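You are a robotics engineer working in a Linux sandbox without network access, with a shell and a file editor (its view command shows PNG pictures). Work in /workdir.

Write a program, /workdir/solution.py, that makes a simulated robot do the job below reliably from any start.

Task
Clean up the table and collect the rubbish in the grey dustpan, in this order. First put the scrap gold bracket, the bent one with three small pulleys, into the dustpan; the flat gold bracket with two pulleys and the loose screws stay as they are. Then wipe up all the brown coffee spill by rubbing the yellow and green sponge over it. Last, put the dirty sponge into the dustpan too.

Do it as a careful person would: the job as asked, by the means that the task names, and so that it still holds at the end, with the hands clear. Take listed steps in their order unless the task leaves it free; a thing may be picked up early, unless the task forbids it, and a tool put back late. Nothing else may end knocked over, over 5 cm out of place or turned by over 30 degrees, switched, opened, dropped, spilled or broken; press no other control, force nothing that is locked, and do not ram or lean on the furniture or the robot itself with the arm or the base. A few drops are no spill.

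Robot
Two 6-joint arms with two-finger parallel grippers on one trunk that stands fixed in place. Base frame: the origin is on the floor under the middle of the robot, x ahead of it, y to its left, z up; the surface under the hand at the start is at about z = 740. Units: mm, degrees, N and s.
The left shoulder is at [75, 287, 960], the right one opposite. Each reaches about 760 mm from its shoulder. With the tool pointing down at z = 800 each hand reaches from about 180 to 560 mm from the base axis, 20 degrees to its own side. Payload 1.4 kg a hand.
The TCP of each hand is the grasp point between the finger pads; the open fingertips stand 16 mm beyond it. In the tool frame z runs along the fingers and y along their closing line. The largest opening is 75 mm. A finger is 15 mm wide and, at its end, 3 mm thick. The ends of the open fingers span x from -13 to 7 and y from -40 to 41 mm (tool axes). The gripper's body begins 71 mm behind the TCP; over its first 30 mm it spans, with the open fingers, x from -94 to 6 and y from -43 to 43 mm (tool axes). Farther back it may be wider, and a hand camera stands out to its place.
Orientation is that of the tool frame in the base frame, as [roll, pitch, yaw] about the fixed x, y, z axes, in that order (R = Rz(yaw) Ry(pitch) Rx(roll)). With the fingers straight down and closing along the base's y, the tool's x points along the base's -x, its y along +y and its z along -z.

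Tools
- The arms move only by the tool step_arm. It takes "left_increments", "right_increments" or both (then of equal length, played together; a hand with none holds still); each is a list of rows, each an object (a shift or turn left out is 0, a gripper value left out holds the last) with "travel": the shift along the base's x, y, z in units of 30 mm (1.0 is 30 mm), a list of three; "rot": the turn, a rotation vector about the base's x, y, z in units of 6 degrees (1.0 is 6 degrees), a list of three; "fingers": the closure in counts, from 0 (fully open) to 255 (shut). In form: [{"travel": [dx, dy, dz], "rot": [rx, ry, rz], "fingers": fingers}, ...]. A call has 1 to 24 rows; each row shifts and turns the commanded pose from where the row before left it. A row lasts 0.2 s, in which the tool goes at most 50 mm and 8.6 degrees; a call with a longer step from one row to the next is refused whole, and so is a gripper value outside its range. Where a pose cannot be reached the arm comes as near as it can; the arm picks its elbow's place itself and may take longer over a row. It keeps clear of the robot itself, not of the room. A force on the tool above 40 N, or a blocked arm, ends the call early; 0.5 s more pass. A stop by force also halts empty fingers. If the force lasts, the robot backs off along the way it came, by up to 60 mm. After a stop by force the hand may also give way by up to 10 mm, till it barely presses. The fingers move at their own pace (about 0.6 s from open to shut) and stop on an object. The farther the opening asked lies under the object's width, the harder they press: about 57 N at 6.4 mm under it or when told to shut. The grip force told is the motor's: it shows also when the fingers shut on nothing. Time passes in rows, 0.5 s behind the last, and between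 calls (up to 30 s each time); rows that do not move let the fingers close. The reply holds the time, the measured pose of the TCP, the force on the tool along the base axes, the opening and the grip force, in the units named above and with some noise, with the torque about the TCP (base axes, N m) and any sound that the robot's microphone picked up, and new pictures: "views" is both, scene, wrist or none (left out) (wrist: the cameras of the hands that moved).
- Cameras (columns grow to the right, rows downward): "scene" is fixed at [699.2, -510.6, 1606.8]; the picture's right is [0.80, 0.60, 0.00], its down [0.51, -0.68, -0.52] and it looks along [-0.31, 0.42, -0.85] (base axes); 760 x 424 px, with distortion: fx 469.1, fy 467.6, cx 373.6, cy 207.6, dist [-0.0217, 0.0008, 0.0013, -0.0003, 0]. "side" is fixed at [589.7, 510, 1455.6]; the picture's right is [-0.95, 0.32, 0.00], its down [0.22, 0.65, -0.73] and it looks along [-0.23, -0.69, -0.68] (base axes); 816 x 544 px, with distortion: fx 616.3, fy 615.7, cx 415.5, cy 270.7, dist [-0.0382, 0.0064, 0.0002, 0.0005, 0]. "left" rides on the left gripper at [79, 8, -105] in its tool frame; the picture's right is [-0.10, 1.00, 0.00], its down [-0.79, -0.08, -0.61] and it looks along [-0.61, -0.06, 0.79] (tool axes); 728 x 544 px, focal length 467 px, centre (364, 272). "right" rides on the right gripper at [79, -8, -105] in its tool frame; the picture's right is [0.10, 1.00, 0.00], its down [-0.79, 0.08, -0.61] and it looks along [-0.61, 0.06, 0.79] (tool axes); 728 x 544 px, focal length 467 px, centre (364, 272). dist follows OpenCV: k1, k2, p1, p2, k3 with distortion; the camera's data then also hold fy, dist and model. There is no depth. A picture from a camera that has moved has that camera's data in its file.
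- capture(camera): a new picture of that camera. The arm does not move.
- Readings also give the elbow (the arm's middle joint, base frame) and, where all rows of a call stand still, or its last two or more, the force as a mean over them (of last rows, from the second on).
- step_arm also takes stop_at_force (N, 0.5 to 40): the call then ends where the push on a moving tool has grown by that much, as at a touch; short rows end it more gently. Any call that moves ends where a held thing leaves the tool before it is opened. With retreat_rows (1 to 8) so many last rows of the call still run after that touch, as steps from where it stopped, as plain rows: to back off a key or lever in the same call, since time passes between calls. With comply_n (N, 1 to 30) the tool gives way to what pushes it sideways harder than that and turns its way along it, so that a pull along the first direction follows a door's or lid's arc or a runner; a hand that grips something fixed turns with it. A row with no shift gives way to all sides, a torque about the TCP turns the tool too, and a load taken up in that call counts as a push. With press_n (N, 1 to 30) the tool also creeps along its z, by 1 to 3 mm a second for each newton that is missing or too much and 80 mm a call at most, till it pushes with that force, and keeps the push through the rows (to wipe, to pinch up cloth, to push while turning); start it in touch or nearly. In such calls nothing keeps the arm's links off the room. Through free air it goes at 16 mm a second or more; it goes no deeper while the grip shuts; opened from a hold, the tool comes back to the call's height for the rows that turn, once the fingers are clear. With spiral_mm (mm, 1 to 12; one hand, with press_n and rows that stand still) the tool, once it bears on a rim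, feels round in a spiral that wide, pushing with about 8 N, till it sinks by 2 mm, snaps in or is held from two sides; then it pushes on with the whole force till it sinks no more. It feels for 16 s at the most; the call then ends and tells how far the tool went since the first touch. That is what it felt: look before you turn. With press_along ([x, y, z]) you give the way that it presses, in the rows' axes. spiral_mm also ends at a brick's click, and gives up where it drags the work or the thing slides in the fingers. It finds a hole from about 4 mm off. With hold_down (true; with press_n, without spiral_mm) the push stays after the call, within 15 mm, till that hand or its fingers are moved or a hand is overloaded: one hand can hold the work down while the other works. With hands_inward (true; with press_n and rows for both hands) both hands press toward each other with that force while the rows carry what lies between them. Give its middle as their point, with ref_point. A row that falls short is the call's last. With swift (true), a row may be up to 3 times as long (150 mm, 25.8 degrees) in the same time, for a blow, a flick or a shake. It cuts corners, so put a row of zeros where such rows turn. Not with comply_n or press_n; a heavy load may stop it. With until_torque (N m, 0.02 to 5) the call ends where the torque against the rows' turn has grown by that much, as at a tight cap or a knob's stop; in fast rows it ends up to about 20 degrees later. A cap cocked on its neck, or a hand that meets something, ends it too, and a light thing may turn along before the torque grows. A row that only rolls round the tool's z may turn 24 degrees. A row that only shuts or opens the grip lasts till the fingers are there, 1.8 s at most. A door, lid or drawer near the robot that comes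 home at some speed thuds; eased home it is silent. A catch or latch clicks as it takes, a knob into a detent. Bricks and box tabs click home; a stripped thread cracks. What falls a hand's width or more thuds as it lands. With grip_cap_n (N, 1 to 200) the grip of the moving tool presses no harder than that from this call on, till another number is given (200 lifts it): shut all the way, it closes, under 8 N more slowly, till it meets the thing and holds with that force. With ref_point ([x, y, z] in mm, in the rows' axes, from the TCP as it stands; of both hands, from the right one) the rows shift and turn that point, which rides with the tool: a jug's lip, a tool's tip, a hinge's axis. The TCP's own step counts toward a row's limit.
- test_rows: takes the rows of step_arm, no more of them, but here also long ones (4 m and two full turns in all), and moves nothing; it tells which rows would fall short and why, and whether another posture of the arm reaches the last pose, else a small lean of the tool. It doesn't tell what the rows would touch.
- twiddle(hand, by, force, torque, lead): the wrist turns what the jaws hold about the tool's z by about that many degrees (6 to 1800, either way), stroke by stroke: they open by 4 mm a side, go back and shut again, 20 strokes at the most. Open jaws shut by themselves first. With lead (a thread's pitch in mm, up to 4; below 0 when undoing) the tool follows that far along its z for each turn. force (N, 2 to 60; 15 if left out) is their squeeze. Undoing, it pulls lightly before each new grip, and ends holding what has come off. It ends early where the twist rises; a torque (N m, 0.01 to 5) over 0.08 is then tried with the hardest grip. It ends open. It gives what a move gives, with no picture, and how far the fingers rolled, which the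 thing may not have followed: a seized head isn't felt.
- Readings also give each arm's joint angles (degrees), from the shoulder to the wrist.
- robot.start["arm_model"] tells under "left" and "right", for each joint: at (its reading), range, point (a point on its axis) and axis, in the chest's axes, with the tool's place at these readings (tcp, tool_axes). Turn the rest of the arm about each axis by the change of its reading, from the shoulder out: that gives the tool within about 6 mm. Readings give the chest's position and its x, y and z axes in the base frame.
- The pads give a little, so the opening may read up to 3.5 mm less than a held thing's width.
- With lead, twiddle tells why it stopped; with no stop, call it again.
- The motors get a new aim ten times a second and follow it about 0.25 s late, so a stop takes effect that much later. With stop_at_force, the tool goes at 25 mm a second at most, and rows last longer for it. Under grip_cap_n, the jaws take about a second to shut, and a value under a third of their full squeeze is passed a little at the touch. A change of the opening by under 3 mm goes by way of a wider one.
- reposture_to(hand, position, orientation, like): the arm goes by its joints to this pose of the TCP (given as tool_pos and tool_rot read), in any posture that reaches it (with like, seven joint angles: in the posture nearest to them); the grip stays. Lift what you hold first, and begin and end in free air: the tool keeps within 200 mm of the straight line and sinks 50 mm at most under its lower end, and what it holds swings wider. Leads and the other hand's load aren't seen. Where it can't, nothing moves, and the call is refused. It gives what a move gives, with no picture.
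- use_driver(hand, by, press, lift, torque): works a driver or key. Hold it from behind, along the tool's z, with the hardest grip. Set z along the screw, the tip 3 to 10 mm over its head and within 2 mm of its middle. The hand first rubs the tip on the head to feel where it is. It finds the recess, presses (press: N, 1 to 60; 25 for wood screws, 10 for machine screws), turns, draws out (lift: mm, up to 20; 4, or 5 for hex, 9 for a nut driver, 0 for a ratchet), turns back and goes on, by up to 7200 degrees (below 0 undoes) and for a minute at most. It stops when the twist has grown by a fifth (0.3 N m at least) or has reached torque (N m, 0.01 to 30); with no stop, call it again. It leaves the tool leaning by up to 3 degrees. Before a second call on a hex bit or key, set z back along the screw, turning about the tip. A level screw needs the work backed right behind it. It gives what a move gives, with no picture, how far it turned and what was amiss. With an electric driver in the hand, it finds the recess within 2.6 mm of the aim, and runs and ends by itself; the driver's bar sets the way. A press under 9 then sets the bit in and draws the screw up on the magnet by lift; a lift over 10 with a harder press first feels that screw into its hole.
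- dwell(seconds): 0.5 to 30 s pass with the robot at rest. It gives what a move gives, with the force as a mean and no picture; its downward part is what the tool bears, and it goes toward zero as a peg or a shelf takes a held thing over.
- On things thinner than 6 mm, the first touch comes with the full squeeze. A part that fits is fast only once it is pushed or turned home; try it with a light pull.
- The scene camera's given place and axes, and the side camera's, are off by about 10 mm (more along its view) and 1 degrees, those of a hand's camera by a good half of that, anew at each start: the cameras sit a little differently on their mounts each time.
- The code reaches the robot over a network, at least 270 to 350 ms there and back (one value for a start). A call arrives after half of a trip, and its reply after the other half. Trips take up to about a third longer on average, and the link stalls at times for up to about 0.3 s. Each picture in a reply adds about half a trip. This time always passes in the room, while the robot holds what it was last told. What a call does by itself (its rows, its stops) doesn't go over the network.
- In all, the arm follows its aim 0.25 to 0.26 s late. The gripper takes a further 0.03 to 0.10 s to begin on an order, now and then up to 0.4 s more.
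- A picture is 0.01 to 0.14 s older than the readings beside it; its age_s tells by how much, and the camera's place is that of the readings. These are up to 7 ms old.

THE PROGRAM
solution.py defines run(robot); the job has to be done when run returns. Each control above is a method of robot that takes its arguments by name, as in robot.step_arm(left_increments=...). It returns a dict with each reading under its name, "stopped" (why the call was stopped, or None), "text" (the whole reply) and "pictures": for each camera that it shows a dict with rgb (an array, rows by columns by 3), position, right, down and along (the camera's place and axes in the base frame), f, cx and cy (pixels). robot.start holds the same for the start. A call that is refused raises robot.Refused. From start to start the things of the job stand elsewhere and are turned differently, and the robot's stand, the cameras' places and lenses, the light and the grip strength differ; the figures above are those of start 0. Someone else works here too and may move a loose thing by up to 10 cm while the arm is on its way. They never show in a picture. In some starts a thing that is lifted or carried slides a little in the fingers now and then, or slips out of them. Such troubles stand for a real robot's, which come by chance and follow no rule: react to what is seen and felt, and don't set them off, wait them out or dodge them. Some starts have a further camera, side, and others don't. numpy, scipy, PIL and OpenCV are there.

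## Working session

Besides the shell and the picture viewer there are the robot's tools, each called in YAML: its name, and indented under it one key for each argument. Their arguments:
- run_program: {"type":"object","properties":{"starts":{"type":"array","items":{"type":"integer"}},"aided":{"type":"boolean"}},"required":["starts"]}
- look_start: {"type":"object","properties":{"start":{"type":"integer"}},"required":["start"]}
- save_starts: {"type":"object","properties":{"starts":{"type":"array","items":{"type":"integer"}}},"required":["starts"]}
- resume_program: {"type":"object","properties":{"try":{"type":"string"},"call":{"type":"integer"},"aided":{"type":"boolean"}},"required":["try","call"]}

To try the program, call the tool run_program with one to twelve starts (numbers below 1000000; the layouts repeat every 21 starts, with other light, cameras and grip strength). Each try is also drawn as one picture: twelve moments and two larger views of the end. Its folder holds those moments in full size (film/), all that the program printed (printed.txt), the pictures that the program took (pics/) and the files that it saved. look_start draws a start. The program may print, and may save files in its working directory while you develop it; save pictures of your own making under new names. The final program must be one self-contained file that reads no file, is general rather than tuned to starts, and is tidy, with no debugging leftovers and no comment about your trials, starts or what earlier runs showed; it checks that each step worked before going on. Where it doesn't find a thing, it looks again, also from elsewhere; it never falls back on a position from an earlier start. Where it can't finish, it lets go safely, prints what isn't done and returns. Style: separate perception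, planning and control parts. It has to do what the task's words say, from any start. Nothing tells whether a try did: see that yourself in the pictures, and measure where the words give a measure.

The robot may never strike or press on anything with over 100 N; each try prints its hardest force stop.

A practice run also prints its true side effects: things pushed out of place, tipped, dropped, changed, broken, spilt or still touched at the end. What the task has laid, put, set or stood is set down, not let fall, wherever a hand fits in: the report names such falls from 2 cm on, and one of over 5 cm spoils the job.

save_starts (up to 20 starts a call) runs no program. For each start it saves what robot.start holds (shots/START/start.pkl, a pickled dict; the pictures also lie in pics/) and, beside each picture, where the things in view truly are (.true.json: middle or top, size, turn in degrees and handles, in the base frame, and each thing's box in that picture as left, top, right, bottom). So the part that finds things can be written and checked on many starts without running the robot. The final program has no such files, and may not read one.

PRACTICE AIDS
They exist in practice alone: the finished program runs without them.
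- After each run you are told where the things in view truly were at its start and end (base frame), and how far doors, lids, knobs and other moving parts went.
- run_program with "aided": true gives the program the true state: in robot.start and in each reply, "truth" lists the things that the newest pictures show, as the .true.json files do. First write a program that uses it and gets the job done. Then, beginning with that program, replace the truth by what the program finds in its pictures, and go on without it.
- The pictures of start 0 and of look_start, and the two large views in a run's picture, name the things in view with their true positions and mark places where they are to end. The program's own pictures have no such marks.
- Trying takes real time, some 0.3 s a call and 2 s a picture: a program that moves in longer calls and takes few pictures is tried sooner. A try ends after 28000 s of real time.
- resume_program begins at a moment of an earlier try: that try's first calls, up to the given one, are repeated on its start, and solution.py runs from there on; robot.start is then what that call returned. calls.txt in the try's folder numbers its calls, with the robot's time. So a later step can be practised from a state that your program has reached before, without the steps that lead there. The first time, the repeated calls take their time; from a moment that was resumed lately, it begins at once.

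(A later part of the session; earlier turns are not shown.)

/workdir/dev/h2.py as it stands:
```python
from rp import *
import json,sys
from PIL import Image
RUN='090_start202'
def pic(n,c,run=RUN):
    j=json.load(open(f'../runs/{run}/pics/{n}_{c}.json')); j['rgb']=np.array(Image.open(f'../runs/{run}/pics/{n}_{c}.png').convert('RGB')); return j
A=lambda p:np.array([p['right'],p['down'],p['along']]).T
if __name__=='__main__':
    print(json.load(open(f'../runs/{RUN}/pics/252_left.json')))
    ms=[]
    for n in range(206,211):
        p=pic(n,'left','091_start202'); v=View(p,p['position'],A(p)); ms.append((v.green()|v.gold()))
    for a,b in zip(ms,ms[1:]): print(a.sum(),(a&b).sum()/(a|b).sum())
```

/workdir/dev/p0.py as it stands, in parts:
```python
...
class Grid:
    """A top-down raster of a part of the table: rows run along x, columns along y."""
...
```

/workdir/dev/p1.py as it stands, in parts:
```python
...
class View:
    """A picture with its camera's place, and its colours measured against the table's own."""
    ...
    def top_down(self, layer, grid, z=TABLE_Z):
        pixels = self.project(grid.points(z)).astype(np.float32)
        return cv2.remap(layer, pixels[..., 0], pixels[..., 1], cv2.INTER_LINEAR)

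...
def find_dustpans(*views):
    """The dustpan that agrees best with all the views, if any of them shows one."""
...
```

View /workdir/dev/pics/a.png

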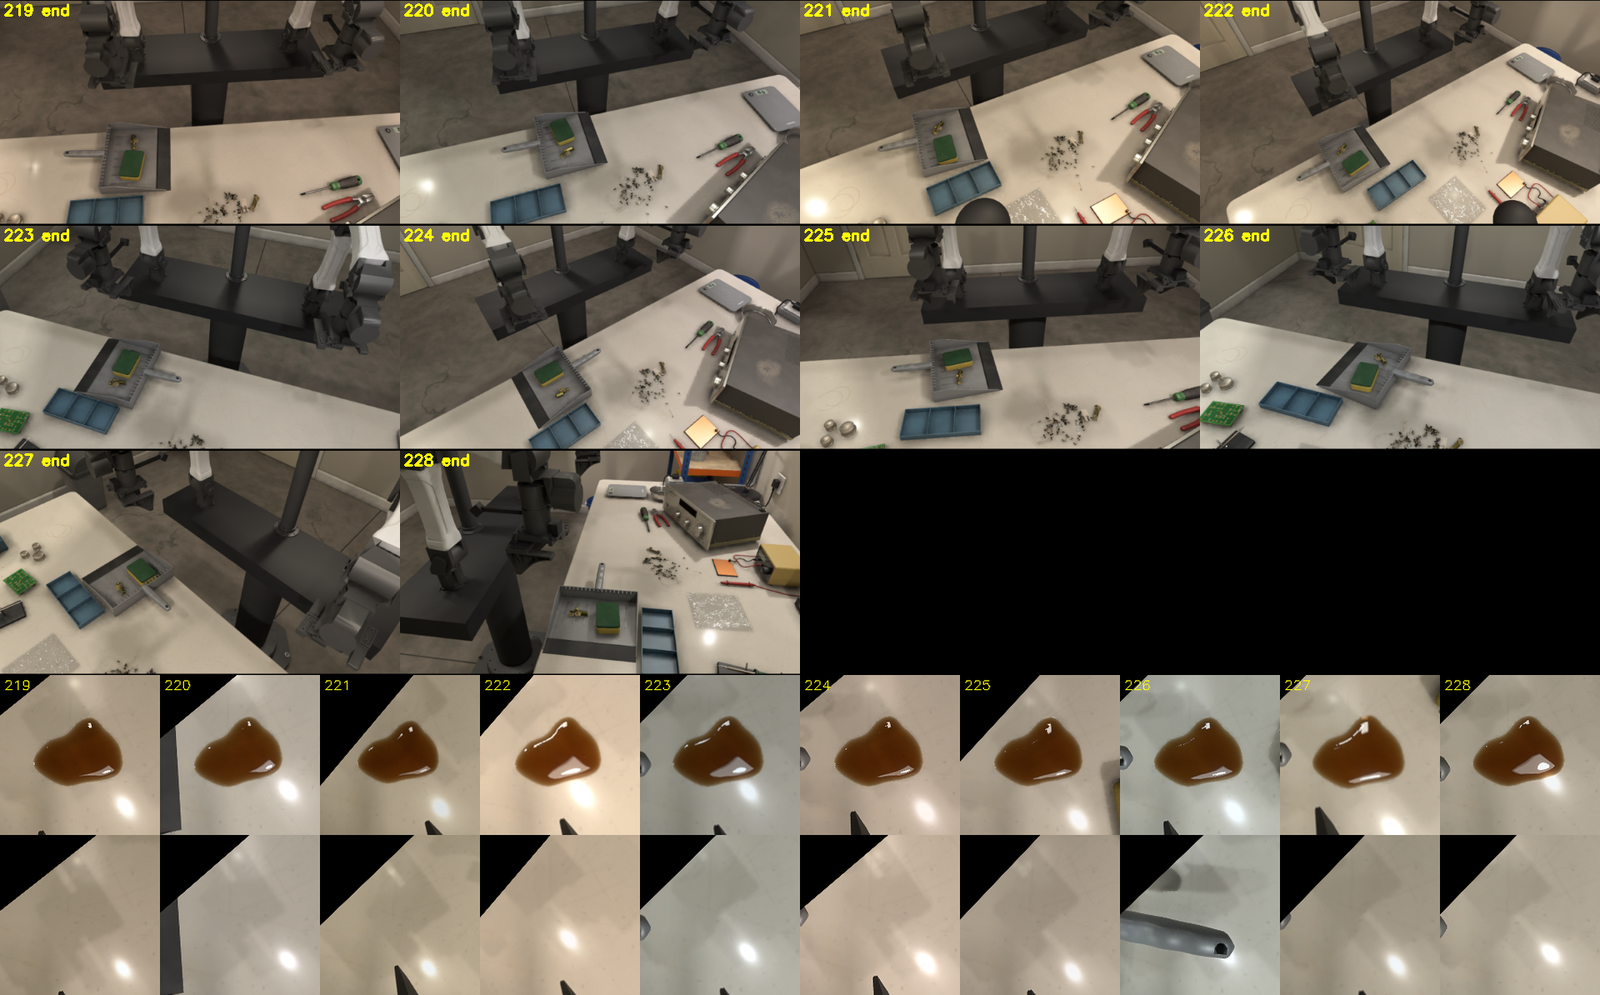

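```bash
cd /workdir/dev; cat > h6.py <<'E'
from h2 import *
rn='102_start226'; N={'L':'left','R':'right','c':'scene','s':'side'}; T=[]
for k in '029s 063s 090s 094s 099s 129s 170s 183s 313s 325s 450s 534s'.split():
    p=pic(k[:3],N[k[3]],rn); print(k,[(q.origin[:2].round().tolist(),round(q.yaw)) for q in find_dustpans(View(p,p['position'],A(p)))],end='; ')
for k in '030c 100c 184c 326c 460c 175R 318R 452R 454R 456R'.split():
    p=pic(k[:3],N[k[3]],rn); v=View(p,p['position'],A(p)); g=Grid(np.array([340.,-85]),np.array([550.,125]),0.8)
    t=v.top_down(p['rgb'],g)[:260,:260].copy(); cv2.putText(t,k,(4,16),0,0.5,(255,255,0),1); T.append(t)
Image.fromarray(np.vstack([np.hstack(T[:5]),np.hstack(T[5:])])).save('pics/a.png')
E
python h6.py
```

```text
029s [([437.0, -153.0], 264)]; 063s [([437.0, -153.0], 264)]; 090s [([437.0, -153.0], 264)]; 094s [([437.0, -152.0], 264)]; 099s [([405.0, -171.0], 42)]; 129s []; 170s [([437.0, -153.0], 264)]; 183s [([437.0, -153.0], 264)]; 313s [([437.0, -153.0], 263)]; 325s [([438.0, -153.0], 263)]; 450s [([446.0, -156.0], 260)]; 534s [([445.0, -155.0], 261)]; 
```

View /workdir/dev/pics/a.png

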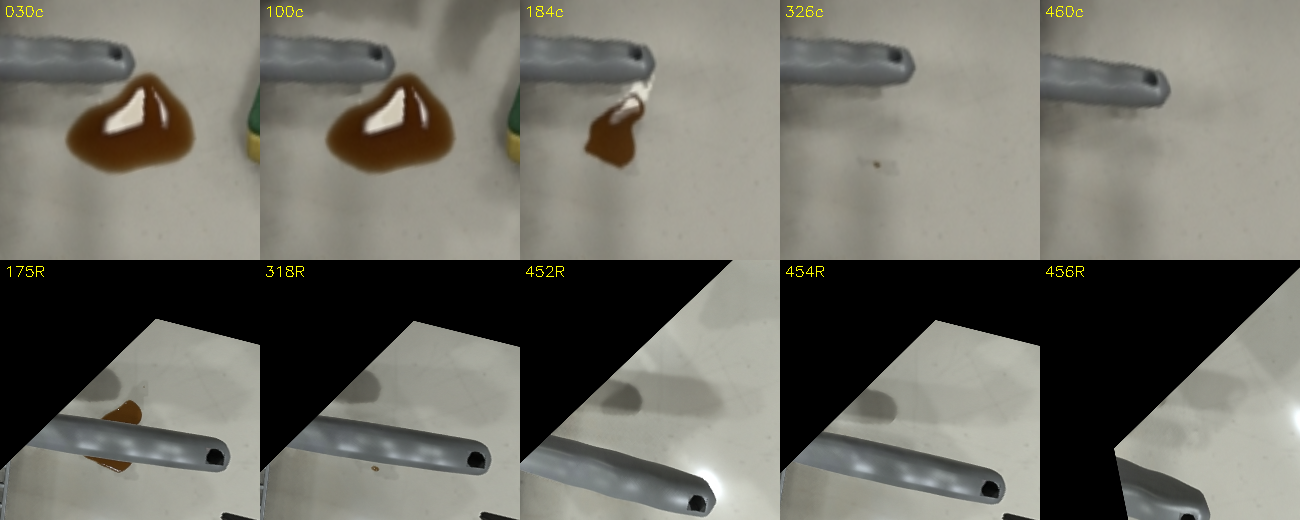

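```bash
cd /workdir; cmp solution.py dev/bak/v101/final.py && cmp solution.py runs/102_start228/solution.py && cmp solution.py runs/101_start208/solution.py && echo identical; python -m py_compile solution.py && echo compiles; grep -nE "^(import|from) " solution.py; grep -nE "truth|pickle|[^_a-z]open\(|imwrite|imread|#D|traceback|time\.sleep" solution.py; grep -n "print(" solution.py
```

```text
identical
compiles
6:from contextlib import suppress
7:from dataclasses import dataclass, replace
8:from typing import Callable
10:import cv2
11:import numpy as np
12:from scipy.ndimage import maximum_filter1d
13:from scipy.optimize import least_squares, minimize
14:from scipy.spatial.transform import Rotation
1833:                print(f"Not done: {'; '.join(name for name, _ in steps[index:])} ({trouble}).")
1836:            print("Done: the bracket and the sponge lie in the dustpan and the coffee is wiped up.")
1839:            print(f"Not done: clear the hands ({trouble}).")
```

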